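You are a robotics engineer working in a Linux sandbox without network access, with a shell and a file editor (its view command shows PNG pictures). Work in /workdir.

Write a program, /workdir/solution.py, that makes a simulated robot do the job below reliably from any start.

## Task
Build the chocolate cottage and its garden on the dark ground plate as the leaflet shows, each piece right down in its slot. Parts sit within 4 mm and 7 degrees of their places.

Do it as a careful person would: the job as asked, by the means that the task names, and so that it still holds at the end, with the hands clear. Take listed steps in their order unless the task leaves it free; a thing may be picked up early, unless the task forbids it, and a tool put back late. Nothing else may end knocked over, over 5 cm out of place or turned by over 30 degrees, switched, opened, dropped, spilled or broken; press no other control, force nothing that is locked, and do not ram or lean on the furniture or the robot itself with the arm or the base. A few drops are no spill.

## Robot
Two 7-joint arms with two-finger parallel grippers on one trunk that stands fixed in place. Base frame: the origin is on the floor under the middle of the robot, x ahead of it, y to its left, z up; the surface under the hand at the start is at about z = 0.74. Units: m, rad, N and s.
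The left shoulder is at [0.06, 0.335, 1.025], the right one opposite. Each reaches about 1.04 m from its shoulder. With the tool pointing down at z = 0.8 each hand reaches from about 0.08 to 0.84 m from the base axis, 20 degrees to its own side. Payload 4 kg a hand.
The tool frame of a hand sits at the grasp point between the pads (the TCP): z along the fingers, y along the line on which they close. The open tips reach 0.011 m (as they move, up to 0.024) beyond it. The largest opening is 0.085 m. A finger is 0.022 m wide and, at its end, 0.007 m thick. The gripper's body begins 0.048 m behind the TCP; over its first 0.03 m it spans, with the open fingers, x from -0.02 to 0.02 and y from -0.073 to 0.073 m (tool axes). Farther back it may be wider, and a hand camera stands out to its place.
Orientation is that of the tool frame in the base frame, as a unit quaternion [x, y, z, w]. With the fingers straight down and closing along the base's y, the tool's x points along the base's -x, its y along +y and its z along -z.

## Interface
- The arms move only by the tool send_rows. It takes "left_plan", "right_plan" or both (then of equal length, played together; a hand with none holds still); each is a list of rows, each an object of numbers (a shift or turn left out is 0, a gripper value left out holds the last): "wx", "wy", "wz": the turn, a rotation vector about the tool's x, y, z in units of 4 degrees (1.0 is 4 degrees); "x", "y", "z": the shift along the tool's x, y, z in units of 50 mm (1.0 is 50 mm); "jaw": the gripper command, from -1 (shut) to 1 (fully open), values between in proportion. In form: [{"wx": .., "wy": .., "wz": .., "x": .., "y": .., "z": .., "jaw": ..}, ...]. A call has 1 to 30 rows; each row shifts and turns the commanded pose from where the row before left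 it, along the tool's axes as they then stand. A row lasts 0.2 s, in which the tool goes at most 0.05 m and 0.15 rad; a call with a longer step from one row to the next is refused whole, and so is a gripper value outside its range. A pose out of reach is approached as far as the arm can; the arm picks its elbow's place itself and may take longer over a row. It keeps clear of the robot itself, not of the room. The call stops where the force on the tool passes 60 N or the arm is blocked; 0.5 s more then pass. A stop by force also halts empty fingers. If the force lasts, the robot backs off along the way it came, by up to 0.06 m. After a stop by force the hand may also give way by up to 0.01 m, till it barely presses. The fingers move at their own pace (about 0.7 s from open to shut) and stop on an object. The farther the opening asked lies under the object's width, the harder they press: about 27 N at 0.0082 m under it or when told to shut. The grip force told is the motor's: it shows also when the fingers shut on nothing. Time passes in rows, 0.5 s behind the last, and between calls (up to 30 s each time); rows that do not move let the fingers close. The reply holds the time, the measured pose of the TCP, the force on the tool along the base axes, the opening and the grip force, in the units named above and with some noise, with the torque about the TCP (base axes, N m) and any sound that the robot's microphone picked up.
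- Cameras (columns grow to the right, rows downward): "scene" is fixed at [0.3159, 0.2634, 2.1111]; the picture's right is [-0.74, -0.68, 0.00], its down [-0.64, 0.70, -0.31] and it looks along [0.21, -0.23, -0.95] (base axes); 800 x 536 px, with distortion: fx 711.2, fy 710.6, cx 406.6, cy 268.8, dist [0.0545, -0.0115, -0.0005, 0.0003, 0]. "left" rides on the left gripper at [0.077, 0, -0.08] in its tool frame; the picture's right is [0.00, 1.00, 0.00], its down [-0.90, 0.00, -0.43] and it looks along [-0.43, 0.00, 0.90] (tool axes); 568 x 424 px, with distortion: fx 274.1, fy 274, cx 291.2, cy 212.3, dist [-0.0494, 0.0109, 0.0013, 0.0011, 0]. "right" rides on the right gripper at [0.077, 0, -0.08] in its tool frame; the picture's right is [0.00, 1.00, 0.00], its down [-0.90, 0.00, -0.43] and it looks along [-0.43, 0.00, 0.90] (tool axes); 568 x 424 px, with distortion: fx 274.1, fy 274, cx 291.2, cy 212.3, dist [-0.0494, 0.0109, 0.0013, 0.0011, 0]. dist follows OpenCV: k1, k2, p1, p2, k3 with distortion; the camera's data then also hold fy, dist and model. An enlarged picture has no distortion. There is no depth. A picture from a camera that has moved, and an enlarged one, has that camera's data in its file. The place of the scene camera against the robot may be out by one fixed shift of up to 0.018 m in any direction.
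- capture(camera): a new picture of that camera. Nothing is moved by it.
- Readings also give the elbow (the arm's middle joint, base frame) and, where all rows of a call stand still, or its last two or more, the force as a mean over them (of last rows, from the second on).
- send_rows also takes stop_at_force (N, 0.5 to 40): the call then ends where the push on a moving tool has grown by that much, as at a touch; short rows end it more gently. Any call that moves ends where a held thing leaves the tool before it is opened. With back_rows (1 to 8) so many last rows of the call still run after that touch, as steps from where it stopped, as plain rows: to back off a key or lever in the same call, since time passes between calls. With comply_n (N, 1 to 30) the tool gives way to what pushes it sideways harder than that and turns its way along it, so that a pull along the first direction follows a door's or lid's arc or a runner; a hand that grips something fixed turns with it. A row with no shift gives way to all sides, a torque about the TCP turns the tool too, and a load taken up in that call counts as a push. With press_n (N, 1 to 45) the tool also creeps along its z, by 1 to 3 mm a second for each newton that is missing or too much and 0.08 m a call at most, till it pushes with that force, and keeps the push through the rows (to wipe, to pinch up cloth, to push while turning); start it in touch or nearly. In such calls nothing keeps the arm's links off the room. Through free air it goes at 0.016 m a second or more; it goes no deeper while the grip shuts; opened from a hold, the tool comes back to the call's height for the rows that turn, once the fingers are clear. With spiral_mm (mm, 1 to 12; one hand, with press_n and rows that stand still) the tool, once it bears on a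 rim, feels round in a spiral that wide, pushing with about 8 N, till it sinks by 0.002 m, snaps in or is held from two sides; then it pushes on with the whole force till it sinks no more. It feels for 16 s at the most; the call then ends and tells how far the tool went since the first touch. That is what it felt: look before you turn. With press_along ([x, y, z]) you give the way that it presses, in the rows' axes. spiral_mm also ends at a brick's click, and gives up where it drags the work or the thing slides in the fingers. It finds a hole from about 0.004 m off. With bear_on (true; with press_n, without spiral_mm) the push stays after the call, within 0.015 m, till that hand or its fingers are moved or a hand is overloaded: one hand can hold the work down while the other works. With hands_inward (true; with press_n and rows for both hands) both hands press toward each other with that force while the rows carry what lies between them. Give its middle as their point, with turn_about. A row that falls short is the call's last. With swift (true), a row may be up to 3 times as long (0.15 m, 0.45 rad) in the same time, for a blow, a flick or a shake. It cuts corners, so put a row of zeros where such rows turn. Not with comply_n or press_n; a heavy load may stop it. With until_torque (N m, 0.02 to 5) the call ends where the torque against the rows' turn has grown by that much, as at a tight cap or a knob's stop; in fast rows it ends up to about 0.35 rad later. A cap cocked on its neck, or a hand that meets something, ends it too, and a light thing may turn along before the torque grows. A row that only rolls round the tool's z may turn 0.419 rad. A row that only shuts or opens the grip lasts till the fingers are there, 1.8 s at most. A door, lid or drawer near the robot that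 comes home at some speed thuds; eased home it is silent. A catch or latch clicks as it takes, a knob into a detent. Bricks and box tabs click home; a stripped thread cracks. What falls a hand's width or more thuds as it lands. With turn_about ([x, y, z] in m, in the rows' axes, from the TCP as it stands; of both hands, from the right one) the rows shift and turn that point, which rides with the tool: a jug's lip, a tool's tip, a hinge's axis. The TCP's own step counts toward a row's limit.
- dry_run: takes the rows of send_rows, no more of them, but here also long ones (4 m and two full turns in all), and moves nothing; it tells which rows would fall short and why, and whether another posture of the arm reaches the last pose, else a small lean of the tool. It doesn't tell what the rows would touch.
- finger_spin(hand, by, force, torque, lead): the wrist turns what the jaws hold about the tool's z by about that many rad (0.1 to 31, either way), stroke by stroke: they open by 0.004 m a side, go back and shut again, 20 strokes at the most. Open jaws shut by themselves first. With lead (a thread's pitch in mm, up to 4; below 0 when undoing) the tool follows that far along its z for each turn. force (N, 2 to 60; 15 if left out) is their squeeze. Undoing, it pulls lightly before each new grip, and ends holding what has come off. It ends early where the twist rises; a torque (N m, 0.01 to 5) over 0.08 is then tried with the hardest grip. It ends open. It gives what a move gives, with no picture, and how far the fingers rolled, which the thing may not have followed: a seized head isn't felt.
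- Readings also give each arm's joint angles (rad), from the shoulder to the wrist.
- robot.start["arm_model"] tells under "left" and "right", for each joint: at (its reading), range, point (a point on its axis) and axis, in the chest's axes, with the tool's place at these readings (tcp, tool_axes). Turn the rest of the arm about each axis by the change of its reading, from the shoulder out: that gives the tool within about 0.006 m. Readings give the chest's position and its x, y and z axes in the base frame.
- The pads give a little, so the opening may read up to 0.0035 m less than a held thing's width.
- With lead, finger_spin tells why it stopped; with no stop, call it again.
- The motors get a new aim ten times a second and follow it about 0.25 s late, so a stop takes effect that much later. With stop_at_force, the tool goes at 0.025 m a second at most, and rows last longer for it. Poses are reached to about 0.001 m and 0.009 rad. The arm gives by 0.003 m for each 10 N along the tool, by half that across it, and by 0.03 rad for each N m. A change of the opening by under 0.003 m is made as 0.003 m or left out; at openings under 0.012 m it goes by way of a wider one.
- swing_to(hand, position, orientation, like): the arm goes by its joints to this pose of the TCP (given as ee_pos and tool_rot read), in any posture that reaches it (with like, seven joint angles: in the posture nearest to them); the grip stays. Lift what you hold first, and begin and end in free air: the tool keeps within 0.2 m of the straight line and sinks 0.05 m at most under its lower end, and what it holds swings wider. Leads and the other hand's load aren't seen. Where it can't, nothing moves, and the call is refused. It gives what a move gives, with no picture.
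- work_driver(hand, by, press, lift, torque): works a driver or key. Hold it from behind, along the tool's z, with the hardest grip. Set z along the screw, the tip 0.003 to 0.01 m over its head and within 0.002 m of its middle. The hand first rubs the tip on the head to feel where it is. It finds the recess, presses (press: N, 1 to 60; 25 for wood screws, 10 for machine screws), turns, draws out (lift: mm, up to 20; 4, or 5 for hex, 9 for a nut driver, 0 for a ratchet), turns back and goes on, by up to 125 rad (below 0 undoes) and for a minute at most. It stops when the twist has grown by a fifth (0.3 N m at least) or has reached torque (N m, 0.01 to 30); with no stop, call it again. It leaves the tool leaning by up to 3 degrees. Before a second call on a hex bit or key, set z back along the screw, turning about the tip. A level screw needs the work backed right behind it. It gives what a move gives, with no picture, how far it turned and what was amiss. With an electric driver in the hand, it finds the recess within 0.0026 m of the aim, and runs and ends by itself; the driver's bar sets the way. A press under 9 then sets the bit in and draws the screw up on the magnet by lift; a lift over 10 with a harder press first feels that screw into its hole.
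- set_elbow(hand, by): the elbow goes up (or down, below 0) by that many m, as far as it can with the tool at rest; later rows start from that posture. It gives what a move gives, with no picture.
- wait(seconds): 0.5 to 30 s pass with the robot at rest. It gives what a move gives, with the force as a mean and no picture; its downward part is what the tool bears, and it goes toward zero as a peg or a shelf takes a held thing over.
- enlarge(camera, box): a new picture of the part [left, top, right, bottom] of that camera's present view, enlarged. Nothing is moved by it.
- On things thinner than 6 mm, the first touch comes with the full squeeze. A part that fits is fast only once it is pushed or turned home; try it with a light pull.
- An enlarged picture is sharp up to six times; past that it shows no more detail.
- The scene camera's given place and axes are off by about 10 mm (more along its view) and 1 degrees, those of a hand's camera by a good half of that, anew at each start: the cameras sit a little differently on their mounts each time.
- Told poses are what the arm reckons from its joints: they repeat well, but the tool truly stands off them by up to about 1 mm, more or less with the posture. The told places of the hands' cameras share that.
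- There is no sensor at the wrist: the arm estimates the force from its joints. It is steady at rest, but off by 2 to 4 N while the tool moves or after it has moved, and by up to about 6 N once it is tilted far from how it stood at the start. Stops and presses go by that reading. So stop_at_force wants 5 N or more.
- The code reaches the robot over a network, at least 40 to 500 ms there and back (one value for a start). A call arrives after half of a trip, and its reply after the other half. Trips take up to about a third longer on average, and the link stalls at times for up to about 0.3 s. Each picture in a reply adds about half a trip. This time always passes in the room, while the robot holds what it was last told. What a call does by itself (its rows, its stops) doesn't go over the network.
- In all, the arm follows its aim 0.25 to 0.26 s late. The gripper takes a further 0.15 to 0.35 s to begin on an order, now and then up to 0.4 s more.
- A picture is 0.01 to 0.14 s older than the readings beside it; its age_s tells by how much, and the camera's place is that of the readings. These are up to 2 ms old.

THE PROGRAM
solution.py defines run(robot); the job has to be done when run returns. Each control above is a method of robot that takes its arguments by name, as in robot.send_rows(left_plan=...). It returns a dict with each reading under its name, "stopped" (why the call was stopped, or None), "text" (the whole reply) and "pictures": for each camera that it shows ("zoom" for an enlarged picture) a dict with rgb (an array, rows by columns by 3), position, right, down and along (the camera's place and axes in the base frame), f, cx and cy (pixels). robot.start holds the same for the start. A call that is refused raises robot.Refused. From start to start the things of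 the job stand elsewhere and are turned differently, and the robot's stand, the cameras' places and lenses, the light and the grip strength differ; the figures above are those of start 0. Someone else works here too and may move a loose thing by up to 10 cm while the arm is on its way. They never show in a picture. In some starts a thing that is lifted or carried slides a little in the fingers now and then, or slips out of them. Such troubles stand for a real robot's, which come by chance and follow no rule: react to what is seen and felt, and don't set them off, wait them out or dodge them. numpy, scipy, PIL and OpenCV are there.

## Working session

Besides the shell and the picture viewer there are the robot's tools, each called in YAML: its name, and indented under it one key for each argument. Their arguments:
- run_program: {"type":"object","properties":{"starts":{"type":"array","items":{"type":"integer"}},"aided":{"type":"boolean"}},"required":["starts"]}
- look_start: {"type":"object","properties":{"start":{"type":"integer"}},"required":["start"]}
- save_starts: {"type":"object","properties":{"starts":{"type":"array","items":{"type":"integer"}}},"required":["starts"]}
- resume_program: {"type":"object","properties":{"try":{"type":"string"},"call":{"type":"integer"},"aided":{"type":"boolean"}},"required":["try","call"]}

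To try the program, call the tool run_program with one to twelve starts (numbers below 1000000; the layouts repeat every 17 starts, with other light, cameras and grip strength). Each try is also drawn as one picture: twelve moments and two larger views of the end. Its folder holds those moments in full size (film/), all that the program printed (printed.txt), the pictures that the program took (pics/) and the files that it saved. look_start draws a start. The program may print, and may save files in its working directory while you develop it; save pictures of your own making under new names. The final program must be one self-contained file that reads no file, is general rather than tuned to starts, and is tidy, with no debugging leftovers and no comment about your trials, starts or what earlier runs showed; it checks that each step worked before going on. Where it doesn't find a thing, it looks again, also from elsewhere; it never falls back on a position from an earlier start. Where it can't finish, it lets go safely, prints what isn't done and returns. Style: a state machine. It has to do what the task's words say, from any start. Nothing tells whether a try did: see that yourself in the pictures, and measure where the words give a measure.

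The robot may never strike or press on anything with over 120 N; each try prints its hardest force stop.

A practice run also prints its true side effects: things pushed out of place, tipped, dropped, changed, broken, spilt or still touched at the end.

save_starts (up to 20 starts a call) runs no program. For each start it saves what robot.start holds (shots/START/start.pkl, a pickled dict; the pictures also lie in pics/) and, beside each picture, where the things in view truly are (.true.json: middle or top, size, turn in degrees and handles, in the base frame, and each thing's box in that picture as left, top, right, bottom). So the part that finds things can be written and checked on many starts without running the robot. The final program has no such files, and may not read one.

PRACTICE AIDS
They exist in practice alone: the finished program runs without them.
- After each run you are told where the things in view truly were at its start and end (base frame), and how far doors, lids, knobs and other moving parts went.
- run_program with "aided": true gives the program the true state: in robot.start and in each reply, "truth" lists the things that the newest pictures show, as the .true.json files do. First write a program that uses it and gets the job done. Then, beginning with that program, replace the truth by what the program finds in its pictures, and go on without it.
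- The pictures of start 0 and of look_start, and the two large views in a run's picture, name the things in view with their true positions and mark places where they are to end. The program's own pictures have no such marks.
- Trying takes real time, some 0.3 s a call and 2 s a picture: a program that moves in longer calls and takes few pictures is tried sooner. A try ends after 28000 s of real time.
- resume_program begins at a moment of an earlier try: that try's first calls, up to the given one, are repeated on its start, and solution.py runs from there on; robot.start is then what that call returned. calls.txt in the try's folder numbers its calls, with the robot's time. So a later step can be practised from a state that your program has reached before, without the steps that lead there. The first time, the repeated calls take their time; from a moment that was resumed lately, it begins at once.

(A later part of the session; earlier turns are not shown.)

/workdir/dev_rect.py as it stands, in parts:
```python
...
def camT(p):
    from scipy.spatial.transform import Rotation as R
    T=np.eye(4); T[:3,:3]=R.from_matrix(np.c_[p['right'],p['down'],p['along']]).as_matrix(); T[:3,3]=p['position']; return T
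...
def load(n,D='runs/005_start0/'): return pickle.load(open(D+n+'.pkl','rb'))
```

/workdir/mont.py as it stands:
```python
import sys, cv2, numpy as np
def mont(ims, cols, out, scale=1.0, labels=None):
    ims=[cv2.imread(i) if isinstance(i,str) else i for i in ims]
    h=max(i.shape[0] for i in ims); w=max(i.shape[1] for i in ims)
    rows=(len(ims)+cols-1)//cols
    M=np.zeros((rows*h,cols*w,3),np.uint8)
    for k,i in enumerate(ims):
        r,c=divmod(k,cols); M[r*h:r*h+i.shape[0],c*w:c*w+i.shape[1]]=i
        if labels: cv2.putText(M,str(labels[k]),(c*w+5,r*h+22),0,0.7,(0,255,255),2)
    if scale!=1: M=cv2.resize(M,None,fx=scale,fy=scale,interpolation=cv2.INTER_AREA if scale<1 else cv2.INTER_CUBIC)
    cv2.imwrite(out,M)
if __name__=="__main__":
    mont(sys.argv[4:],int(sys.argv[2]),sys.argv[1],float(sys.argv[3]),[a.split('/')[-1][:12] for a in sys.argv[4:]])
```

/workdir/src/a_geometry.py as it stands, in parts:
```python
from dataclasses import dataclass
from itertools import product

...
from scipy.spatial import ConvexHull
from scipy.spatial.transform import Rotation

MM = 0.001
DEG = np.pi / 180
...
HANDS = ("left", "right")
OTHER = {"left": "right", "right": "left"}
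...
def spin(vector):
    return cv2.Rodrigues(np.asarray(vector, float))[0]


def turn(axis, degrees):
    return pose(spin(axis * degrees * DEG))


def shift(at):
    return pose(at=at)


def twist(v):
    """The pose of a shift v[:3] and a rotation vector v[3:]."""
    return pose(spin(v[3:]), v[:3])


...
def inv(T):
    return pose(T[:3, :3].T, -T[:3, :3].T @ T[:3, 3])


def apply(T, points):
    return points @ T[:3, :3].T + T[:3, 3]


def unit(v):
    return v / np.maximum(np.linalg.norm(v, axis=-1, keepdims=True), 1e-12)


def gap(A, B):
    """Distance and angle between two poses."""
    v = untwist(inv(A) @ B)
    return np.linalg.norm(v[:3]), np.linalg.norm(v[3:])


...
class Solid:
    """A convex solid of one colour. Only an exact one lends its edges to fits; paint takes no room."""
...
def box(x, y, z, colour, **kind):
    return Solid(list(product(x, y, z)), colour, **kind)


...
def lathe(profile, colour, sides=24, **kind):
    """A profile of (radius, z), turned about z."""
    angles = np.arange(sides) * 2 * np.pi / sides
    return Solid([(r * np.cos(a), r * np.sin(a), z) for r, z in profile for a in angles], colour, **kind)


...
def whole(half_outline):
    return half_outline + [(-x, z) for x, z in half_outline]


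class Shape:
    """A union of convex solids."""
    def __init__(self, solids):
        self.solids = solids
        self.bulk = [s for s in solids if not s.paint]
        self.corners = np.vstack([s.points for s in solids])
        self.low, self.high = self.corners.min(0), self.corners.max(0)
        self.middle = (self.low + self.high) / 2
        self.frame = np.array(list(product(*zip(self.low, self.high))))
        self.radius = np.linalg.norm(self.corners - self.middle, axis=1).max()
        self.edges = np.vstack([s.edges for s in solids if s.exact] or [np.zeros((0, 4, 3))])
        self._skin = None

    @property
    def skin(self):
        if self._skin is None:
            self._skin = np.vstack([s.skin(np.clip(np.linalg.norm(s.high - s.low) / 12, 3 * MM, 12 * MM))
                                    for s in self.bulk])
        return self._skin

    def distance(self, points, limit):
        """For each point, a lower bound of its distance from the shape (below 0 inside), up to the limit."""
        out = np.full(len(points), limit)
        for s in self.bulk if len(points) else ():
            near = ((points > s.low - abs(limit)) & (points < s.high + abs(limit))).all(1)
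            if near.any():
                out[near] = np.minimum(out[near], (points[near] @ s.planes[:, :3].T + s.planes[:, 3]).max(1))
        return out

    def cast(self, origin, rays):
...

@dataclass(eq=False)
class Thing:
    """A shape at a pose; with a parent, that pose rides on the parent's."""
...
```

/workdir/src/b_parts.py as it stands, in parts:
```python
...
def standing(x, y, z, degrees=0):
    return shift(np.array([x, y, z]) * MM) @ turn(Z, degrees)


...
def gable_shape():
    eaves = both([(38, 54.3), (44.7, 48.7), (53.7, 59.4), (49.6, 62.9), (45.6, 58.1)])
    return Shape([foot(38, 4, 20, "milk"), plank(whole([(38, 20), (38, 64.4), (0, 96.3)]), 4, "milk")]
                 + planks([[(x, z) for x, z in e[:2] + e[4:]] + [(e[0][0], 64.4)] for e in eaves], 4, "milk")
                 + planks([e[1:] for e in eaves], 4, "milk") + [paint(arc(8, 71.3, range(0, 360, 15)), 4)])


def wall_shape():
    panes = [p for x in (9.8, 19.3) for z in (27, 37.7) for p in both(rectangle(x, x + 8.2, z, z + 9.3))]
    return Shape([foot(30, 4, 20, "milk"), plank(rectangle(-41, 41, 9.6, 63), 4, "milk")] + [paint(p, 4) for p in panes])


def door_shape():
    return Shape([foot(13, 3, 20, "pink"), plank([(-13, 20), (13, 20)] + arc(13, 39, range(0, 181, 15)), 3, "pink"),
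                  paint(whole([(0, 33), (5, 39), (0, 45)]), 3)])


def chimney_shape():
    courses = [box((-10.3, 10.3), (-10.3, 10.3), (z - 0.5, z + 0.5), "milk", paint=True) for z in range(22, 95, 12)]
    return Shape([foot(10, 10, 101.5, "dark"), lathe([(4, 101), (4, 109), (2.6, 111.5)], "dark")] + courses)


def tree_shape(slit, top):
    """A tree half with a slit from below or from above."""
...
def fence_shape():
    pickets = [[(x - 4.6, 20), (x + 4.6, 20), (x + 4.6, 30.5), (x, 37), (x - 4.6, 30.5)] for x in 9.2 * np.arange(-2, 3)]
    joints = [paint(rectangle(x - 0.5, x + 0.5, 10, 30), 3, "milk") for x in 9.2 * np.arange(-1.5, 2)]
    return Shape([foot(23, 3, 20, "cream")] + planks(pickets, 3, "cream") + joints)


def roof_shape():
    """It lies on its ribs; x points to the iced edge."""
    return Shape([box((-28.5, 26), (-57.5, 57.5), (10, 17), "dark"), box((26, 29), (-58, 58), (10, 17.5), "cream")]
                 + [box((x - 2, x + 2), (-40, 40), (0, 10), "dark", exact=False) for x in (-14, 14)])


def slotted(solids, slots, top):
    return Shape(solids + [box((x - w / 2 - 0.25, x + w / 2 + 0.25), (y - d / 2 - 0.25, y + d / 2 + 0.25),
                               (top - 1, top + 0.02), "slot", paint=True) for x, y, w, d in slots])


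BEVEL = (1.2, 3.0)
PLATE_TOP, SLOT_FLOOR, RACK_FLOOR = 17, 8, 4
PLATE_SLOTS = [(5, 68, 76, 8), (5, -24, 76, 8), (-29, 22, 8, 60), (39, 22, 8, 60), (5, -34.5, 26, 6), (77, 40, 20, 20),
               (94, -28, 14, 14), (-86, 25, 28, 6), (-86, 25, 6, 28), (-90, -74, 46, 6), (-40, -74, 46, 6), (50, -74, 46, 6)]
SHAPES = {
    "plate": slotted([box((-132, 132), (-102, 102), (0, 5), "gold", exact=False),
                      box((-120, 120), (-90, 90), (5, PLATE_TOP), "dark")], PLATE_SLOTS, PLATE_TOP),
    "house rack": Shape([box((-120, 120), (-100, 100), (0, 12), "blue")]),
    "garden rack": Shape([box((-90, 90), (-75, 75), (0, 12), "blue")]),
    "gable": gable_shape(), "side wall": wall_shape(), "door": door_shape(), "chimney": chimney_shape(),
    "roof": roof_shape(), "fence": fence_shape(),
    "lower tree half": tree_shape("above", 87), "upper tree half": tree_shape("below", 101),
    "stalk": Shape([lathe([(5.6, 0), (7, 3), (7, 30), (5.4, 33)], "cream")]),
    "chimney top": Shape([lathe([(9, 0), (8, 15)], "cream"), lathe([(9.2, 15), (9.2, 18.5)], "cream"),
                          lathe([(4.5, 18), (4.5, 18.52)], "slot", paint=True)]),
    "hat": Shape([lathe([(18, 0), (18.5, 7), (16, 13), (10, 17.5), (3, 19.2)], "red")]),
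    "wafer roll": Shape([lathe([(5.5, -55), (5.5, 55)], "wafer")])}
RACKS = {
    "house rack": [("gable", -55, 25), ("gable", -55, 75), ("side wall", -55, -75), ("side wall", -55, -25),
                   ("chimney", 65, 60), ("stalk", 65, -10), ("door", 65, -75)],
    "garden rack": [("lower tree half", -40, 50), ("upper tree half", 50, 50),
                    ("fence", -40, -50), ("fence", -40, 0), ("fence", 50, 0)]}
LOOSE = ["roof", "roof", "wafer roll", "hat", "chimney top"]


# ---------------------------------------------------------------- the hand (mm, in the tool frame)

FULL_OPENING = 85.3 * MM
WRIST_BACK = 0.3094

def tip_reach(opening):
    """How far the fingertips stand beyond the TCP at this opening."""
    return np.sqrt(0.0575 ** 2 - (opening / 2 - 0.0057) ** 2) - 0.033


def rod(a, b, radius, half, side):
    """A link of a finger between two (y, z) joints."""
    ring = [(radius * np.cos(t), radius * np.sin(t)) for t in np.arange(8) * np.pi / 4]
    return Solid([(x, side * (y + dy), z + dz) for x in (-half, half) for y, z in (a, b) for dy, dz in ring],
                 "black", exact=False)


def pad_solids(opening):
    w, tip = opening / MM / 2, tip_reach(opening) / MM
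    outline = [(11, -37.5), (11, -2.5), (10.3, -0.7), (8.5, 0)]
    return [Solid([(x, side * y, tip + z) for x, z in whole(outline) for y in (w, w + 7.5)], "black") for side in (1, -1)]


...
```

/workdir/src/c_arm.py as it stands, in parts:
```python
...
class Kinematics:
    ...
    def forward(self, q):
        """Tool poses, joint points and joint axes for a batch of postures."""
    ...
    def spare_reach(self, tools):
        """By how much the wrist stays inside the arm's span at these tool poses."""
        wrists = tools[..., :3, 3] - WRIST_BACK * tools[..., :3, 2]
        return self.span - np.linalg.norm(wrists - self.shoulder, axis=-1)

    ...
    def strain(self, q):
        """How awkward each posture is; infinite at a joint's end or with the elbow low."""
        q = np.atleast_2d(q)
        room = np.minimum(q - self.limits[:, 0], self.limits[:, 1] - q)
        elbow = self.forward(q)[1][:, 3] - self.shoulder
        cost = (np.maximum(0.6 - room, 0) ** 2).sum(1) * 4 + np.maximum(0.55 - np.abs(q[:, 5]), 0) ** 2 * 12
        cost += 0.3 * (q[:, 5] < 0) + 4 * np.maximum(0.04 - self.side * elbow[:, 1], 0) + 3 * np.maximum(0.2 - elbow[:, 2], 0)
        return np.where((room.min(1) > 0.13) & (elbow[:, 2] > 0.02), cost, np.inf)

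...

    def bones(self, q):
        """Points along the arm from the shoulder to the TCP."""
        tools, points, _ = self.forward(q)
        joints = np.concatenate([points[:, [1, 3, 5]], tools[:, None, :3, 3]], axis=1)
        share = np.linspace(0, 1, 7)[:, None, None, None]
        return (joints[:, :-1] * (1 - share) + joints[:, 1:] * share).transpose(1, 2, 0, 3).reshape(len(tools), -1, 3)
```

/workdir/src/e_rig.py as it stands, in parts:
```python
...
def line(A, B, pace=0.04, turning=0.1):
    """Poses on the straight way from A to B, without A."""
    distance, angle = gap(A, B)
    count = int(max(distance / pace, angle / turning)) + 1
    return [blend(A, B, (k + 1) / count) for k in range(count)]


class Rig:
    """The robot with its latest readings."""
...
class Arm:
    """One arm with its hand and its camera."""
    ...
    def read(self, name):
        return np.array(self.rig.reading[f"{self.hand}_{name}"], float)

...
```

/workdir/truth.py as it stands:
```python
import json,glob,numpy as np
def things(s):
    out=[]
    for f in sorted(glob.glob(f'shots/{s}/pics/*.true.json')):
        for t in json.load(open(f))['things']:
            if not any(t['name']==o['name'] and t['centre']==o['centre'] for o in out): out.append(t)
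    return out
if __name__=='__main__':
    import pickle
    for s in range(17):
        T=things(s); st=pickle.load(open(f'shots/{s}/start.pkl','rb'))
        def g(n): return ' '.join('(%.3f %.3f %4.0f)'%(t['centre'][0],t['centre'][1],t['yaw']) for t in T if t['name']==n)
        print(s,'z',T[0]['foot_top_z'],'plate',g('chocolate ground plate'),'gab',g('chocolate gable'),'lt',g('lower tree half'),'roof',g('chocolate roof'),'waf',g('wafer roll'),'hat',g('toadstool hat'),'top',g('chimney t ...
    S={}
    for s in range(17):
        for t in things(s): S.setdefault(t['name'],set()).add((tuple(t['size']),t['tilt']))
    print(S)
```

```bash
cd /workdir
mkdir -p old; cp -r src old/src1
python3 - <<'EOF'
s=open('/workdir/src/a_geometry.py').read()
head=s[:s.index('@dataclass(eq=False)\nclass Thing')]
head=head.replace('''    def distance(self, points, limit):
        """For each point, a lower bound of its distance from the shape (below 0 inside), up to the limit."""
        out = np.full(len(points), limit)
        for s in self.bulk if len(points) else ():
            near = ((points > s.low - abs(limit)) & (points < s.high + abs(limit))).all(1)
            if near.any():
                out[near] = np.minimum(out[near], (points[near] @ s.planes[:, :3].T + s.planes[:, 3]).max(1))
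        return out
''','''    def distance(self, points, limit):
        """For each point, a lower bound of its distance from the shape (below 0 inside), up to the limit."""
        out = np.full(len(points), limit)
        for s in self.bulk:
            near = np.nonzero(((points > s.low - limit) & (points < s.high + limit)).all(1))[0]
            out[near] = np.minimum(out[near], (points[near] @ s.planes[:, :3].T + s.planes[:, 3]).max(1))
        return out
''').replace('''        self._skin = None

    @property
    def skin(self):
        if self._skin is None:
            self._skin = np.vstack([s.skin(np.clip(np.linalg.norm(s.high - s.low) / 12, 3 * MM, 12 * MM))
                                    for s in self.bulk])
        return self._skin
''','''
    @cached_property
    def skin(self):
        return np.vstack([s.skin(np.clip(np.linalg.norm(s.high - s.low) / 9, 4 * MM, 14 * MM)) for s in self.bulk])
''').replace('from itertools import product','from functools import cached_property, lru_cache\nfrom itertools import product')
tail='''class Frame:
    """A pose that may ride on a parent. Once freed, a fit may shift it along and turn it about its pivot's axes."""

    def __init__(self, local, parent=None):
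        self.base, self.parent = local, parent
        self.change, self.pivot, self.spread = np.zeros(6), np.eye(4), None

    @property
    def local(self):
        return self.base @ self.pivot @ twist(self.change) @ inv(self.pivot) if self.change.any() else self.base

    @property
    def pose(self):
        return self.local if self.parent is None else self.parent.pose @ self.local

    @property
    def chain(self):
        return [self] if self.parent is None else self.parent.chain + [self]

    def put(self, T, parent=None):
        self.base, self.parent, self.change = (T if parent is None else inv(parent.pose) @ T), parent, np.zeros(6)

    def free(self, spread, pivot=np.eye(4)):
        """The spread is in mm and degrees."""
        self.base, self.change, self.pivot = self.local, np.zeros(6), pivot
        self.spread = np.array(spread) * np.repeat([MM, DEG], 3)
        return self


class Thing(Frame):
    """A shape at a pose."""

    def __init__(self, shape, local, parent=None, kind=None):
        super().__init__(local, parent)
        self.shape, self.kind = shape, kind

    @property
    def middle(self):
        return apply(self.pose, self.shape.middle)

    @property
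    def corners(self):
        return apply(self.pose, self.shape.corners)


def cast(things, origin, rays):
    """Depth, colour and normal at which each ray first meets one of the things."""
    depth, colour, normal = np.full(len(rays), np.inf), np.zeros(len(rays), int), np.zeros((len(rays), 3))
    for thing in things:
        T = thing.pose
        rot = T[:3, :3]
        d, c, n = thing.shape.cast((origin - T[:3, 3]) @ rot, rays @ rot)
        nearer = d < depth
        depth[nearer], colour[nearer], normal[nearer] = d[nearer], c[nearer], n[nearer] @ rot.T
    return depth, colour, normal


def clearance(points, poses, things, limit):
    """For each pose of the points, their least distance from the things, up to the limit."""
    poses = np.reshape(poses, (-1, 4, 4))
    cloud = (points @ poses[:, :3, :3].transpose(0, 2, 1) + poses[:, None, :3, 3]).reshape(-1, 3)
    room, (x, y, z) = np.full(len(cloud), limit), np.ascontiguousarray(cloud.T)
    for thing in things:
        T = thing.pose
        frame = apply(T, thing.shape.frame)
        low, high = frame.min(0) - limit, frame.max(0) + limit
        near = np.nonzero((z < high[2]) & (z > low[2]) & (y < high[1]) & (y > low[1]) & (x < high[0]) & (x > low[0]))[0]
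        if len(near):
            room[near] = np.minimum(room[near], thing.shape.distance(apply(inv(T), cloud[near]), limit))
    return room.reshape(len(poses), len(points)).min(1)
'''
open('/workdir/src/a_geometry.py','w').write(head+tail)
EOF
python3 - <<'EOF'
import pickle,cv2,numpy as np,sys
sys.path.insert(0,'/workdir')
from dev_rect import camT
from mont import mont
ims=[]
for s in range(17):
    p=pickle.load(open(f'/workdir/shots/{s}/start.pkl','rb'))['pictures']['scene']; T=camT(p)
    xs=np.arange(1.15,0.45,-0.0025); ys=np.arange(0.6,-0.6,-0.0025)
    P=np.stack(np.broadcast_arrays(xs[:,None],ys[None],0.745),-1); q=(P-T[:3,3])@T[:3,:3]
    uv=cv2.projectPoints(q.reshape(-1,3),np.zeros(3),np.zeros(3),np.array([[p['f'],0,p['cx']],[0,p['fy'],p['cy']],[0,0,1.]]),np.array(p['dist']))[0].reshape(*q.shape[:2],2).astype('f4')
    im=cv2.remap(np.ascontiguousarray(p['rgb'][...,::-1]),uv[...,0],uv[...,1],cv2.INTER_LINEAR)
    for x in (0.8,0.9): r=int((1.15-x)/0.0025); im[r,::4]=(0,0,255)
    ims.append(im)
mont(ims,4,'/workdir/v/a.png',1,list(range(17)))
EOF
```

```text
(no output)
```

View /workdir/v/a.png

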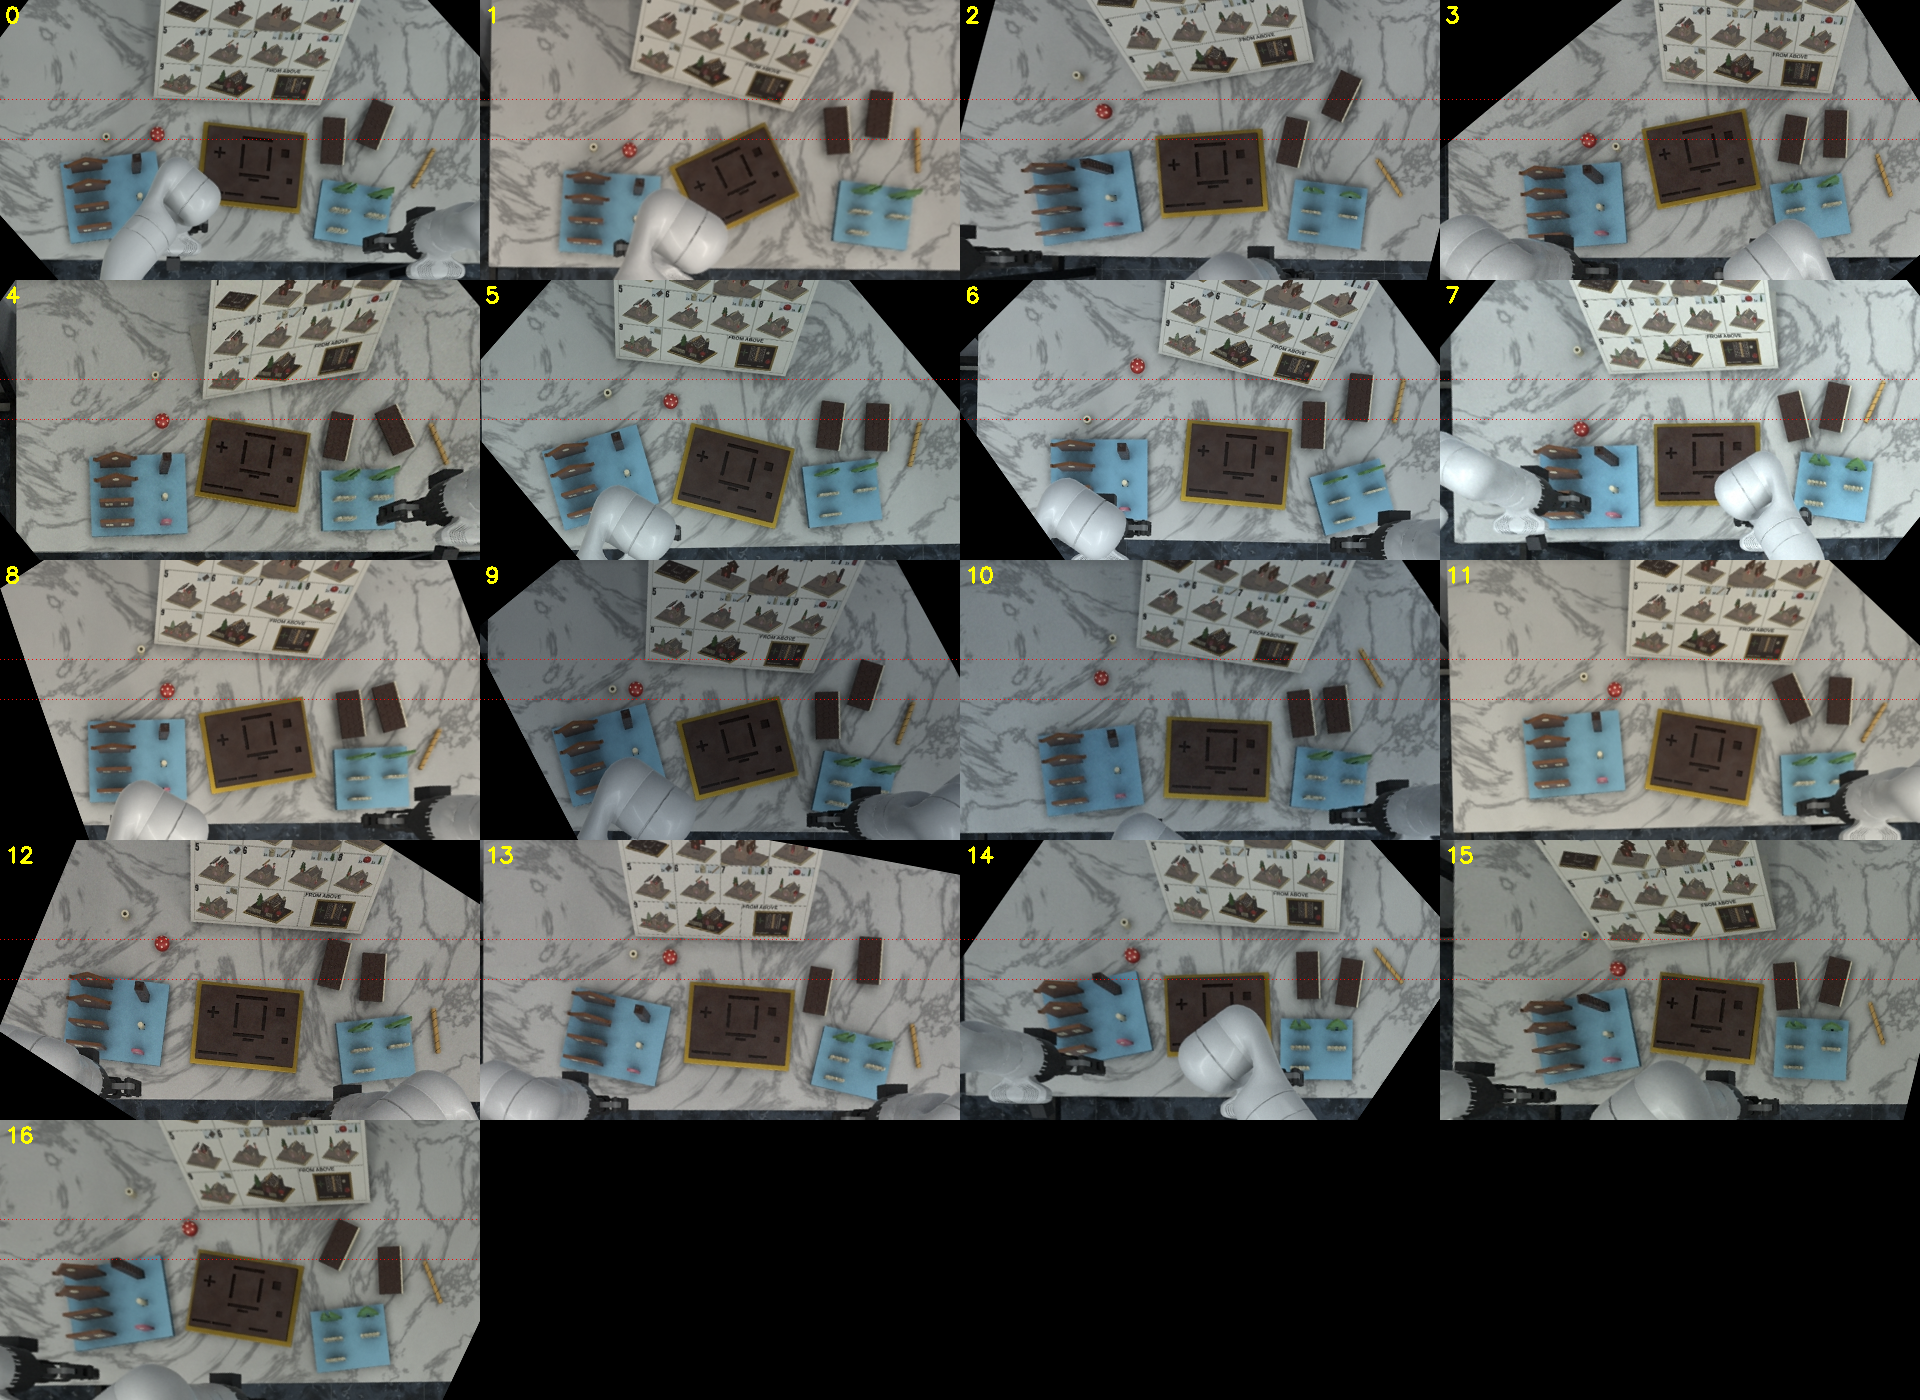

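```bash
cd /workdir; python3 - <<'EOF'
s=open('/workdir/src/b_parts.py').read()
a=s.index('def roof_shape'); b=s.index('# ---------------------------------------------------------------- the hand')
new='''def roof_shape():
    """It lies on its ribs; x points to the iced edge."""
    ribs = [Solid([(x + dx, side * y, z) for dx in (-2.7, 2.7) for side in (1, -1) for y, z in ((40.5, 10), (37, 0))],
                  "dark", exact=False) for x in (-13, 8)]
    return Shape([box((-28.7, 26), (-57.5, 57.5), (10, 17), "dark"), box((26, 29), (-58, 58), (10, 17.5), "cream")] + ribs)


def plate_shape():
    slots = [box((x - w / 2 - 0.25, x + w / 2 + 0.25), (y - d / 2 - 0.25, y + d / 2 + 0.25),
                 (PLATE_TOP - 1, PLATE_TOP + 0.02), "slot", paint=True) for x, y, w, d in PLATE_SLOTS]
    return Shape([box((-132, 132), (-102, 102), (0, 5), "gold", exact=False),
                  box((-120, 120), (-90, 90), (5, PLATE_TOP), "dark")] + slots)


@dataclass(eq=False)
class Kind:
    """A kind of thing. A pinch is (axis, width, span along x or y, span along z) of two faces that jaws can take."""
    name: str
    shape: Shape
    pinches: tuple = ()
    turns: int = 2                  # it looks the same after 1 / turns of a turn about z
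    squeeze: float = 9 * MM         # how far under its width the jaws are sent
    alike_upside_down: bool = False

    @cached_property
    def symmetries(self):
        flips = [np.eye(4)] + [turn(X, 180)] * self.alike_upside_down
        return np.array([turn(Z, k * 360 / self.turns) @ flip for k in range(self.turns) for flip in flips])


BEVEL = (0.7, 3.0)
PLATE_TOP, SLOT_FLOOR, RACK_FLOOR = 17, 8, 4
PLATE_SLOTS = [(5, 68, 76, 8), (5, -24, 76, 8), (-29, 22, 8, 60), (39, 22, 8, 60), (5, -34.5, 26, 6), (77, 40, 20, 20),
               (94, -28, 14, 14), (-86, 25, 28, 6), (-86, 25, 6, 28), (-90, -74, 46, 6), (-40, -74, 46, 6), (50, -74, 46, 6)]
ROUND = 24

PLATE = Kind("ground plate", plate_shape(), turns=1)
HOUSE_RACK = Kind("house rack", Shape([box((-120, 120), (-100, 100), (0, 12), "blue")]), turns=1)
GARDEN_RACK = Kind("garden rack", Shape([box((-90, 90), (-75, 75), (0, 12), "blue")]), turns=1)
GABLE = Kind("gable", gable_shape(), ((Y, 8, (-38, 38), (0, 96)), (X, 76, (-4, 4), (3, 48))))
WALL = Kind("side wall", wall_shape(), ((Y, 8, (-41, 41), (0, 63)), (Z, 63, (-29, 29), (-3, 3))))
DOOR = Kind("door", door_shape(), ((Y, 6, (-13, 13), (0, 52)), (X, 26, (-3, 3), (3, 39))))
CHIMNEY = Kind("chimney", chimney_shape(), ((Y, 20, (-10, 10), (3, 101)),), turns=4)
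ROOF = Kind("roof", roof_shape(), ((X, 57.4, (-57, 57), (10, 17)),), turns=1)
FENCE = Kind("fence", fence_shape(), ((Y, 6, (-23, 23), (0, 37)), (X, 46, (-3, 3), (3, 30))))
LOWER_TREE = Kind("lower tree half", tree_shape("above", 87), ((Y, 6, (-27, 27), (0, 87)), (X, 28, (-3, 3), (3, 17))))
UPPER_TREE = Kind("upper tree half", tree_shape("below", 101), ((Y, 6, (-27, 27), (0, 101)), (X, 28, (-3, 3), (3, 17))))
STALK = Kind("toadstool stalk", Shape([lathe([(6, 0), (6.7, 3), (6.7, 30), (5.4, 33)], "cream")]),
             ((Y, 13.5, (0, 0), (3, 30)),), ROUND, 5 * MM)
POT = Kind("chimney top", Shape([lathe([(9, 0), (8, 15)], "cream"), lathe([(9, 15), (9, 18.2)], "cream"),
                                 lathe([(4.5, 18), (4.5, 18.22)], "slot", paint=True)]),
           ((Y, 17.4, (0, 0), (0, 18)),), ROUND, 3.6 * MM)
HAT = Kind("toadstool hat", Shape([lathe([(18, 0), (18.4, 7), (16, 13), (10, 17.5), (3, 19.2)], "red")]),
           ((Y, 36.5, (0, 0), (0, 7.5)),), ROUND, 4.6 * MM)
WAFER = Kind("wafer roll", Shape([lathe([(5.5, -55), (5.5, 55)], "wafer")]),
             ((Y, 11, (0, 0), (-55, 55)),), 2, 2.2 * MM, alike_upside_down=True)

RACKS = {HOUSE_RACK: [(GABLE, -55, 25), (GABLE, -55, 75), (WALL, -55, -75), (WALL, -55, -25),
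                      (CHIMNEY, 65, 60), (STALK, 65, -10), (DOOR, 65, -75)],
         GARDEN_RACK: [(LOWER_TREE, -40, 50), (UPPER_TREE, 50, 50), (FENCE, -40, -50), (FENCE, -40, 0), (FENCE, 50, 0)]}
LOOSE = [ROOF, ROOF, WAFER, HAT, POT]


@dataclass(eq=False)
class Step:
    """A piece's seat on the plate, or on the piece of another step. Heights are in mm over that seat."""
    name: str
    kind: Kind
    seat: np.ndarray
    narrows: tuple = (PLATE_TOP - SLOT_FLOOR,)      # heights at which it enters a gap
    let_go: float = 0                               # height at which it is let go
    on: str = None


def leaflet_steps():
    def slot(index, degrees=0):
        return standing(*PLATE_SLOTS[index][:2], SLOT_FLOOR, degrees)

    house = standing(5, 22, SLOT_FLOOR)
    eave = standing(45.3, 0, 58.35) @ turn(Y, 40) @ standing(-28.7, 0, -10)
    return [Step("back gable", GABLE, slot(0)), Step("front gable", GABLE, slot(1)),
            Step("right wall", WALL, slot(3, 90), (62, 9)), Step("left wall", WALL, slot(2, 90), (62, 9)),
            Step("chimney", CHIMNEY, slot(5)), Step("door", DOOR, slot(4)),
            Step("right roof", ROOF, house @ eave, (14,), 0.6),
            Step("left roof", ROOF, house @ turn(Z, 180) @ eave, (14,), 0.6),
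            Step("chimney top", POT, standing(0, 0, 101.3), (10,), on="chimney"),
            Step("wafer roll", WAFER, house @ standing(0, 0, 101.8) @ turn(Z, 90) @ turn(Y, 90), (10,), 4),
            Step("toadstool stalk", STALK, slot(6)), Step("lower tree half", LOWER_TREE, slot(7)),
            Step("toadstool hat", HAT, standing(0, 0, 28.4), (5,), on="toadstool stalk"),
            Step("upper tree half", UPPER_TREE, slot(8, 90), (87, 44, 9)),
            Step("left fence", FENCE, slot(9)), Step("middle fence", FENCE, slot(10)), Step("right fence", FENCE, slot(11))]


'''
s=s[:a]+new+s[b:]
a=s.index('def pad_solids'); 
s=s[:a]+'''@lru_cache(maxsize=None)
def hand_shape(opening_mm, margin=4):
    """The hand at this opening; all but the fingers is grown by the margin."""
    w, tip, m = opening_mm / 2, tip_reach(opening_mm * MM) / MM, margin
    driver = (1 - opening_mm * MM / FULL_OPENING) * 0.8
    knuckle = (30.6 + 34 * np.cos(driver), -86 + 34 * np.sin(driver))
    pad = whole([(11, tip - 37.5), (11, tip - 2.5), (8.5, tip)])
    fingers, links = [], []
    for side in (1, -1):
        fingers += [Solid([(x, side * y, z) for x, z in pad for y in (w, w + 7)], "black", exact=False),
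                    box((-8, 8), (side * (w + 7), side * (w + 13.5)), (tip - 44, tip - 5.5), "black", exact=False)]
        links += [rod((w + 7.5, tip - 45), (w + 26, tip - 51), 7.5, 14, side),
                  rod((w + 26, tip - 51), knuckle, 8 + m / 2, 14 + m / 2, side),
                  rod((w + 7.5, tip - 45), (13.2, -77.5), 7, 19.5, side)]
    palm = [(x, s * y, z) for x in (-20, 20) for s in (1, -1) for y, z in ((20, -48 + m / 2), (43, -80), (43, -100))]
    camera = [(x, y, z) for y in (-15 - 2 * m, 15 + 2 * m)
              for x, z in ((62 - m, -93 + m), (87, -82 + 2 * m), (101 + 2 * m, -105), (79, -118 - m), (35, -127), (35, -112))]
    return Shape(fingers + [Solid(camera, "black", exact=False), Solid(palm, "black", exact=False)] + links + [
        box((-55 - m, -30), (-17 - m, 17 + m), (-122, -83 + m), "black", exact=False),
        lathe([(39 + m, -99 + m), (39 + m, -150)], "black", 12, exact=False),
        lathe([(39 + m, -150), (48 + m, -260)], "robot", 12, exact=False),
        box((30, 78 + m), (-47 - m, 47 + m), (-175, -141 + m), "robot", exact=False)])


def hand_at(opening):
    return hand_shape(round(min(opening, FULL_OPENING) / MM))


@lru_cache(maxsize=None)
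def limb_shape(length_mm):
    return Shape([lathe([(30, -50), (55, -20), (55, length_mm + 20), (30, length_mm + 50)], "robot", 8, exact=False)])
'''
open('/workdir/src/b_parts.py','w').write(s)

s=open('/workdir/src/c_arm.py').read()
s=s.replace("cost += 0.3 * (q[:, 5] < 0)","cost += 0.8 * (q[:, 5] < 0)")
a=s.index('    def bones')
s=s[:a]+'''    def bones(self, q):
        """Points along the arm from the shoulder to the wrist, for a batch of postures."""
        joints = self.forward(q)[1][:, [1, 3, 5]]
        return np.vstack([(joints[:, :2] * (1 - share) + joints[:, 1:] * share).reshape(-1, 3) for share in np.linspace(0, 1, 8)])

    def limbs(self, q):
        """Upper arm, forearm and wrist as things."""
        tools, points, _ = self.forward(q)
        joints = list(points[0, [1, 3, 5]]) + [apply(tools[0], -0.24 * Z)]
        return [Thing(limb_shape(round(np.linalg.norm(b - a) / MM, -1)), pose(aimed(b - a, X + Y + Z), a))
                for a, b in zip(joints, joints[1:])]
'''
open('/workdir/src/c_arm.py','w').write(s)
s=open('/workdir/src/a_geometry.py').read()
s=s.replace('''def gap(A, B):''','''def aimed(z, near_x):
    """Axes with z along the first direction and x as near as can be to the second."""
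    z = unit(z)
    y = unit(np.cross(z, near_x))
    return np.c_[np.cross(y, z), y, z]


def gap(A, B):''')
open('/workdir/src/a_geometry.py','w').write(s)
EOF
cat > src/f_plan.py <<'EOF'


# ---------------------------------------------------------------- planning grips

PICK_GAP, RELEASE_GAP, LEAST_ROOM = 6 * MM, 3.5 * MM, 1.2 * MM


@dataclass
class Grips:
    """Poses of the tool in a part's frame, with the part's width between the jaws and a cost for each."""
    tools: np.ndarray
    widths: np.ndarray
    costs: np.ndarray


def pinch_grips(kind, axis, width, across, along):
    """Every way to lay the pads on one pair of faces: from all sides, and from shallow to deep."""
    plane = pose(np.c_[X, Z, -Y], (0, 0, kind.shape.middle[2])) if axis is Z else pose(np.c_[np.cross(axis, Z), axis, Z])
    u, v = (np.linspace(a, b, round((b - a) / 1.5) + 1) * MM for a, b in (across, along))
    patch = np.array(list(product(u, [0], v)))
    patch = patch[kind.shape.distance(apply(plane, patch), MM) <= 0]
    centre = apply(inv(plane), kind.shape.middle)
    enough = min(0.3 * len(patch), 110) if len(u) > 1 else min(0.9 * len(patch), 9)
    found = []
    for degrees in range(0, 360, 15):
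        facing = turn(Y, degrees)
        x, _, z = apply(inv(facing), patch).T
        grid = np.array(list(product(np.arange(x.min() - 8 * MM, x.max() + 9 * MM, (4 if len(u) > 1 else 2) * MM),
                                     np.arange(z.min() + 2 * MM, z.max() + 20 * MM, 1.5 * MM))))
        aside, depth = np.abs(x - grid[:, :1]), grid[:, 1:] - z
        under = (aside < 11 * MM) & (depth > 0)
        hold = np.clip(np.minimum(11 * MM - aside, depth) / (3 * MM), 0, 1).sum(1) / enough
        deepest = np.where(aside < 13 * MM, depth, 0).max(1)
        for (gx, gz), share, inside in zip(*(v[(hold > 0.22) & (deepest < 26 * MM)] for v in (grid, hold, under))):
            lever = np.linalg.norm((patch[inside].mean(0) - centre) * (1, 0, 0.3))
            cost = 3 * max(1 - share, 0) ** 2 + 8 * lever + 0.5 * (kind.pinches[0][0] is not axis)
            tool = plane @ facing @ shift((gx, 0, gz - tip_reach(width * MM)))
            found += [(tool, width * MM, cost), (tool @ turn(Z, 180), width * MM, cost)]
    return found


@lru_cache(maxsize=None)
def grips_of(kind):
    return Grips(*map(np.array, zip(*[grip for pinch in kind.pinches for grip in pinch_grips(kind, *pinch)])))


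def raised(T, height):
    return shift(Z * height) @ T


@dataclass
class Way:
    """How a hand visits a part: it hovers above it, and when empty it comes and goes by way of a step back."""
    part: np.ndarray
    tool: np.ndarray
    back: float
    rise: float
    posture: np.ndarray


class Visit:
    """What it costs one arm to take a part at a pose, or leave it there, for each grip; worked out as needed."""

    def __init__(self, arm, kind, grips, part, things, gap_, rise):
        self.model, self.kind, self.grips, self.things, self.gap, self.rise = arm.model, kind, grips, things, gap_, rise
        self.parts, self.ways = part @ kind.symmetries, {}
        tools = self.parts[None] @ grips.tools[:, None]
        spare = np.minimum(self.model.spare_reach(tools), self.model.spare_reach(raised(tools, rise)))
        along = tools[..., :3, 2]
        outward = unit((part[:3, 3] - self.model.shoulder) * (1, 1, 0))
        costs = 0.35 * (np.arccos(np.clip(-along[..., 2], -1, 1)) / (45 * DEG)) ** 2 + 1.5 * np.maximum(-tools[..., 2, 0], 0)
        costs += 2 * np.maximum(1 - spare / 0.06, 0) ** 2 + np.maximum(-along @ outward, 0)
        costs += 0.3 * np.maximum(self.model.side * along[..., 1], 0) + 0.1 * (1 - tools[..., :3, 0] @ outward)
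        self.costs = np.where((spare > 0.012) & (along[..., 2] < 0.05), costs, np.inf)
        for width in np.unique(grips.widths):
            chosen = np.isfinite(self.costs) & (grips.widths == width)[:, None]
            tips = np.vstack([s.points for s in hand_at(width + gap_).solids[:6]])
            self.costs[chosen] += np.where(clearance(tips, tools[chosen], things, 2 * MM) > LEAST_ROOM, 0, np.inf)
        self.best = self.costs.min(1)

    def way(self, g):
        return self.ways.get((g, self.costs[g].argmin()))

    def refine(self, g):
        """Tests the most promising turn of the part for grip g; true if there was one left to test."""
        if self.way(g):
            return False
        s = self.costs[g].argmin()
        extra, self.ways[g, s] = self._examine(self.parts[s], self.parts[s] @ self.grips.tools[g], self.grips.widths[g])
        self.costs[g, s] += extra
        self.best[g] = self.costs[g].min()
        return True

    def _examine(self, part, tool, width):
        shut, wide = hand_at(width).skin, hand_at(width + 2 * self.gap).skin
        everything = self.things + [Thing(self.kind.shape, part)]
        room = clearance(wide, tool, self.things, 6 * MM)[0]
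        if room > LEAST_ROOM:
            room = min(room, clearance(shut, [raised(tool, h * MM) for h in (0, 8, 20, 40)], self.things, 6 * MM).min())
        for back in (0, 0.035) if room > LEAST_ROOM else ():
            off = tool @ shift(-back * Z)
            path = line(tool, off, 0.01) + [tool] + [raised(off, h * MM) for h in (8, 20, 40, 70)]
            if clearance(wide, path, everything, 3 * MM).min() > min(room - 0.3 * MM, 2 * MM):
                tracks = self.model.postures([raised(tool, self.rise), raised(tool, self.rise / 2), tool])
                if tracks:
                    extra = 1.2 * (1 - room / (6 * MM)) ** 2 + tracks[0][0] + 3 * back
                    return extra, Way(part, tool, back, self.rise, tracks[0][1][0])
                break
        return np.inf, None


def cheapest_grip(costs, visits, patience=1500):
    """The grip that serves all the visits at about the least cost, with that cost."""
    tested = []
    for count in range(patience):
        totals = costs + sum(visit.best for visit in visits)
        g = totals.argmin()
        if not np.isfinite(totals[g]) or (tested and min(tested)[0] < totals[g] + 0.02 * len(tested) + count / 400):
            break
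        if not any(visit.refine(g) and not visit.way(g) for visit in visits):
            tested.append((costs[g] + sum(visit.best[g] for visit in visits), g))
    return min(tested, default=(np.inf, None))


@dataclass
class Pass:
    """A part going from one hand to the other: the grips' indices, the part's pose and both postures there."""
    give: int
    take: int
    part: np.ndarray
    postures: dict


def meeting(tools, widths, arms, things):
    """A pose of the part at which both hands, with these grips on it, are at ease; with their postures."""
    left, right = tools["left"], tools["right"]
    apart = unit(left[:3, 2] - right[:3, 2])
    between = pose(aimed(apart, left[:3, 2] + right[:3, 2] + 0.01 * left[:3, 0]), (left[:3, 3] + right[:3, 3]) / 2)
    for height, ahead, dip in product((0.94, 1.0), (0.56, 0.5), (60, 30, 90, 0, 120, -30, 180)):
        part = pose(aimed(-Y, spin(Y * dip * DEG) @ X), (ahead, 0, height)) @ inv(between)
        postures = {}
        for hand, arm in arms.items():
            tool = part @ tools[hand]
            if arm.model.spare_reach(tool) > 0.04 and clearance(hand_at(widths[hand]).skin, tool, things, 0.04)[0] > 0.03:
                tracks = arm.model.postures([tool @ shift(-PASS_BACK * Z), tool])
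                postures.update({hand: track for strain, track in tracks[:1] if strain < 1.2})
        if len(postures) == 2:
            return part, postures
    return None


PASS_BACK = 0.07


def cheapest_pass(kind, arms, giver, given, give_costs, give_visits, taking, things, patience=500):
    """The cheapest way for the giver to hand the part over so that the other hand can make its visit."""
    taken, taker = taking.grips, OTHER[giver]
    a, b = give_costs + sum(visit.best for visit in give_visits), taken.costs + taking.best
    rows, columns = (np.nonzero(np.isfinite(v))[0] for v in (a, b))
    rows, columns = rows[::len(rows) // 1200 + 1], columns[::len(columns) // 1200 + 1]
    pairs = 1 + given.tools[rows, :3, 2] @ taken.tools[columns, :3, 2].T
    pairs = np.where(pairs < 1.55, 0.8 * np.maximum(pairs - 0.7, 0), np.inf)
    for depth, apart in ((15, 30), (-10, 48), (-60, 95)):
        here, there = (apply(T, Z * depth * MM) for T in (given.tools[rows], taken.tools[columns]))
        pairs[cdist(here, there) < apart * MM] = np.inf
    for _ in range(patience if pairs.size else 0):
        totals = pairs + (give_costs + sum(visit.best for visit in give_visits))[rows, None] + (taken.costs + taking.best)[columns]
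        i, j = np.unravel_index(totals.argmin(), totals.shape)
        g, t = rows[i], columns[j]
        if not np.isfinite(totals[i, j]):
            break
        if any([visit.refine(g) and not visit.way(g) for visit in give_visits]) or (taking.refine(t) and not taking.way(t)):
            continue
        tools, widths = {giver: given.tools[g], taker: taken.tools[t]}, {giver: given.widths[g], taker: taken.widths[t]}
        if hands_fit(kind, tools, widths):
            place = meeting(tools, widths, arms, things)
            if place:
                return totals[i, j], Pass(g, t, *place)
        alike = [np.abs(T - T[k]).max((1, 2)) < 3.5 * MM for T, k in ((given.tools[rows], i), (taken.tools[columns], j))]
        pairs[np.ix_(*alike)] = np.inf
    return np.inf, None


def hands_fit(kind, tools, widths):
    """Whether each hand can come and go, open, while the other one holds the part."""
    for hand, other in OTHER.items():
        path = [tools[hand] @ shift(-Z * back * MM) for back in (0, 12, 25, 45)]
        wide = hand_at(widths[hand] + 2 * PICK_GAP).skin
        if (clearance(wide, path, [Thing(hand_at(widths[other]), tools[other])], 6 * MM).min() < 4 * MM
                or clearance(wide, path, [Thing(kind.shape, np.eye(4))], 3 * MM).min() < 2 * MM):
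            return False
    return True
EOF
python3 - <<'EOF'
s=open('/workdir/src/a_geometry.py').read()
s=s.replace("from scipy.spatial.transform","from scipy.spatial.distance import cdist\nfrom scipy.spatial.transform")
s=s.replace('''def apply(T, points):
    return points @ T[:3, :3].T + T[:3, 3]''','''def apply(T, points):
    """Many points by one pose, or one point by many poses."""
    return (points @ T[:3, :3].T if T.ndim == 2 else T[:, :3, :3] @ points) + T[..., :3, 3]''')
open('/workdir/src/a_geometry.py','w').write(s)
EOF
cat > dev_plan.py <<'EOF'
import glob,pickle,time,sys
exec(''.join(open(f).read() for f in sorted(glob.glob('/workdir/src/[abcef]_*.py'))))
from truth import things as truth
np.set_printoptions(precision=2,suppress=True,linewidth=160)
# hat / pot places read off the top-down mosaics (pixel in tile)
HP={0:((157,134),(106,136)),1:((149,149),(113,146)),2:((144,111),(116,75)),3:((148,140),(175,146)),4:((162,141),(155,95)),5:((190,121),(127,112)),6:((177,86),(126,139)),7:((140,149),(136,70)),8:((167,130),(141,88)),9:((155,129),(132,129)),10:((141,118),(152,78)),11:((174,130),(143,116)),12:((162,103),(124,73)),13:((190,117),(153,113)),14:((171,115),(164,82)),15:((178,129),(144,94)),16:((190,108),(129,71))}
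def layout(s):
    T=truth(s); g=lambda n:[t for t in T if t['name']==n]; P=lambda t:shift([t['centre'][0],t['centre'][1],0.74])@turn(Z,t['yaw'])
    plate=Thing(PLATE.shape,P(g('chocolate ground plate')[0]),kind=PLATE); out=[plate]
    gab=min(g('chocolate gable'),key=lambda t:t['centre'][0]) if len(g('chocolate gable'))==2 else None
    hr=P(gab)@standing(55,-25,0) if gab else P(g('chocolate chimney')[0])@standing(-65,-60,0)
    lt=g('lower tree half'); gr=P(lt[0])@standing(40,-50,0) if lt else P(g('upper tree half')[0])@standing(-50,-50,0)
    for k,M in ((HOUSE_RACK,hr),(GARDEN_RACK,gr)):
        r=Thing(k.shape,M,kind=k); out.append(r)
        out+=[Thing(c.shape,standing(x,y,RACK_FLOOR),r,c) for c,x,y in RACKS[k]]
    out+=[Thing(ROOF.shape,P(t),kind=ROOF) for t in g('chocolate roof')]
    w=g('wafer roll'); w=P(w[0]) if w else shift([0.7,-0.5,0.74])@turn(Z,-90)
    out.append(Thing(WAFER.shape,w@turn(Z,90)@standing(0,0,5.5)@turn(Y,90),kind=WAFER))
    for k,(u,v) in zip((HAT,POT),HP[s%17]): out.append(Thing(k.shape,shift([1.15-v*0.0025,0.6-u*0.0025,0.74]),kind=k))
    return out
def start(s): return pickle.load(open(f'/workdir/shots/{s}/start.pkl','rb'))
if __name__=='__main__':
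    for k in (GABLE,WALL,DOOR,CHIMNEY,ROOF,FENCE,LOWER_TREE,UPPER_TREE,STALK,POT,HAT,WAFER):
        t=time.time(); print(k.name,len(grips_of(k).costs),round(time.time()-t,1),end='; ')
    print(len(hand_at(0.02).skin))
    table=Thing(Shape([box((400,1300),(-800,800),(-40,0),'table')]),shift(Z*0.74))
    for s in map(int,sys.argv[1:]):
        class Rb: start=start(s)
        rig=Rig(Rb); arms={h:Arm(rig,h) for h in HANDS}; W=layout(s); plate=W[0]; done={}
        for st in leaflet_steps():
            t=time.time()
            piece=min([x for x in W if x.kind is st.kind and x not in done.values()],key=lambda x:x.middle[0]); G=grips_of(st.kind)
            seat=raised((done[st.on] if st.on else plate).pose@st.seat,st.let_go*MM); env=[x for x in W if x is not piece]+[table]
            def rise(T):
                top=max(x.corners[:,2].max() for x in env[:-1]+[plate] if np.linalg.norm((x.middle-T[:3,3])[:2])<0.13 or x is plate)
                return max(0.04,top+0.02-apply(T,st.kind.shape.corners)[:,2].min())
            V={h:(Visit(arms[h],st.kind,G,piece.pose,env,PICK_GAP,max(0.08,rise(piece.pose))),Visit(arms[h],st.kind,G,seat,env,RELEASE_GAP,rise(seat))) for h in HANDS}
            t1=time.time()-t
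            (c,g),h=min(((cheapest_grip(G.costs,V[h]),h) for h in HANDS),key=lambda e:e[0][0])
            def d(v,g):
                w=v.way(g); return 'tilt %2.0f camz %4.1f spare %3.0f back %2.0f room %.1f'%(np.degrees(np.arccos(-w.tool[2,2])),w.tool[2,0],1000*v.model.spare_reach(raised(w.tool,w.rise)),w.back*1000,1000*clearance(hand_at(G.widths[g]+2*v.gap).skin,w.tool,env,.01)[0])
            if g is not None: txt=f'{h[0]} {c:.1f} w{G.widths[g]*1000:.0f} g{G.costs[g]:.1f} tip {apply(G.tools[g],Z*tip_reach(G.widths[g]))*1000} | {d(V[h][0],g)} | {d(V[h][1],g)}'
            else: txt='NO DIRECT'
            if c>5:
                (c2,p),h=min(((cheapest_pass(st.kind,arms,h,G,G.costs,[V[h][0]],V[OTHER[h]][1],env),h) for h in HANDS),key=lambda e:e[0][0])
                txt+=f'\n      PASS {h[0]} {c2:.1f} '+(f'w{G.widths[p.give]*1000:.0f} {G.widths[p.take]*1000:.0f} {d(V[h][0],p.give)} | {d(V[OTHER[h]][1],p.take)} {p.part[:3,3]}' if p else 'NONE')
            print(s,f'{st.name:16s}{t1:.1f}/{time.time()-t:.1f}s',txt)
            piece.put(raised(seat,-st.let_go*MM),plate); done[st.name]=piece
EOF
time python3 dev_plan.py 0
```

```text
gable 19644 2.0; side wall 19242 1.4; door 13614 0.3; chimney 10340 0.4; roof 10452 0.3; fence 13286 0.3; lower tree half 14314 0.6; Traceback (most recent call last):
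  File "/workdir/dev_plan.py", line 24, in <module>
    t=time.time(); print(k.name,len(grips_of(k).costs),round(time.time()-t,1),end='; ')
                                    ~~~~~~~~^^^
  File "<string>", line 704, in grips_of
  File "<string>", line 688, in pinch_grips
    return umr_minimum(a, axis, None, out, keepdims, initial, where)
ValueError: zero-size array to reduction operation minimum which has no identity

real	0m6.331s
user	0m5.376s
sys	0m1.037s
```

```bash
cd /workdir; python3 - <<'EOF'
s=open('/workdir/src/f_plan.py').read()
s=s.replace("patch = patch[kind.shape.distance(apply(plane, patch), MM) <= 0]","patch = patch[kind.shape.distance(apply(plane, patch + Y * (width / 2 - 1.2) * MM), MM) <= 0.01 * MM]")
open('/workdir/src/f_plan.py','w').write(s)
EOF
time python3 dev_plan.py 0
```

```text
gable 19700 1.9; side wall 19242 1.4; door 13634 0.3; chimney 10340 0.4; roof 10452 0.3; fence 13328 0.3; lower tree half 14314 0.6; upper tree half 14854 0.6; toadstool stalk 11086 0.2; chimney top 9374 0.1; toadstool hat 7844 0.1; wafer roll 27684 0.4; 3165Traceback (most recent call last):
  File "/workdir/dev_plan.py", line 29, in <module>
    rig=Rig(Rb); arms={h:Arm(rig,h) for h in HANDS}; W=layout(s); plate=W[0]; done={}
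                         ~~~^^^^^^^
  File "<string>", line 608, in __init__
NameError: name 'Link' is not defined. Did you mean: 'line'?

real	0m6.984s
user	0m6.201s
sys	0m0.917s
```

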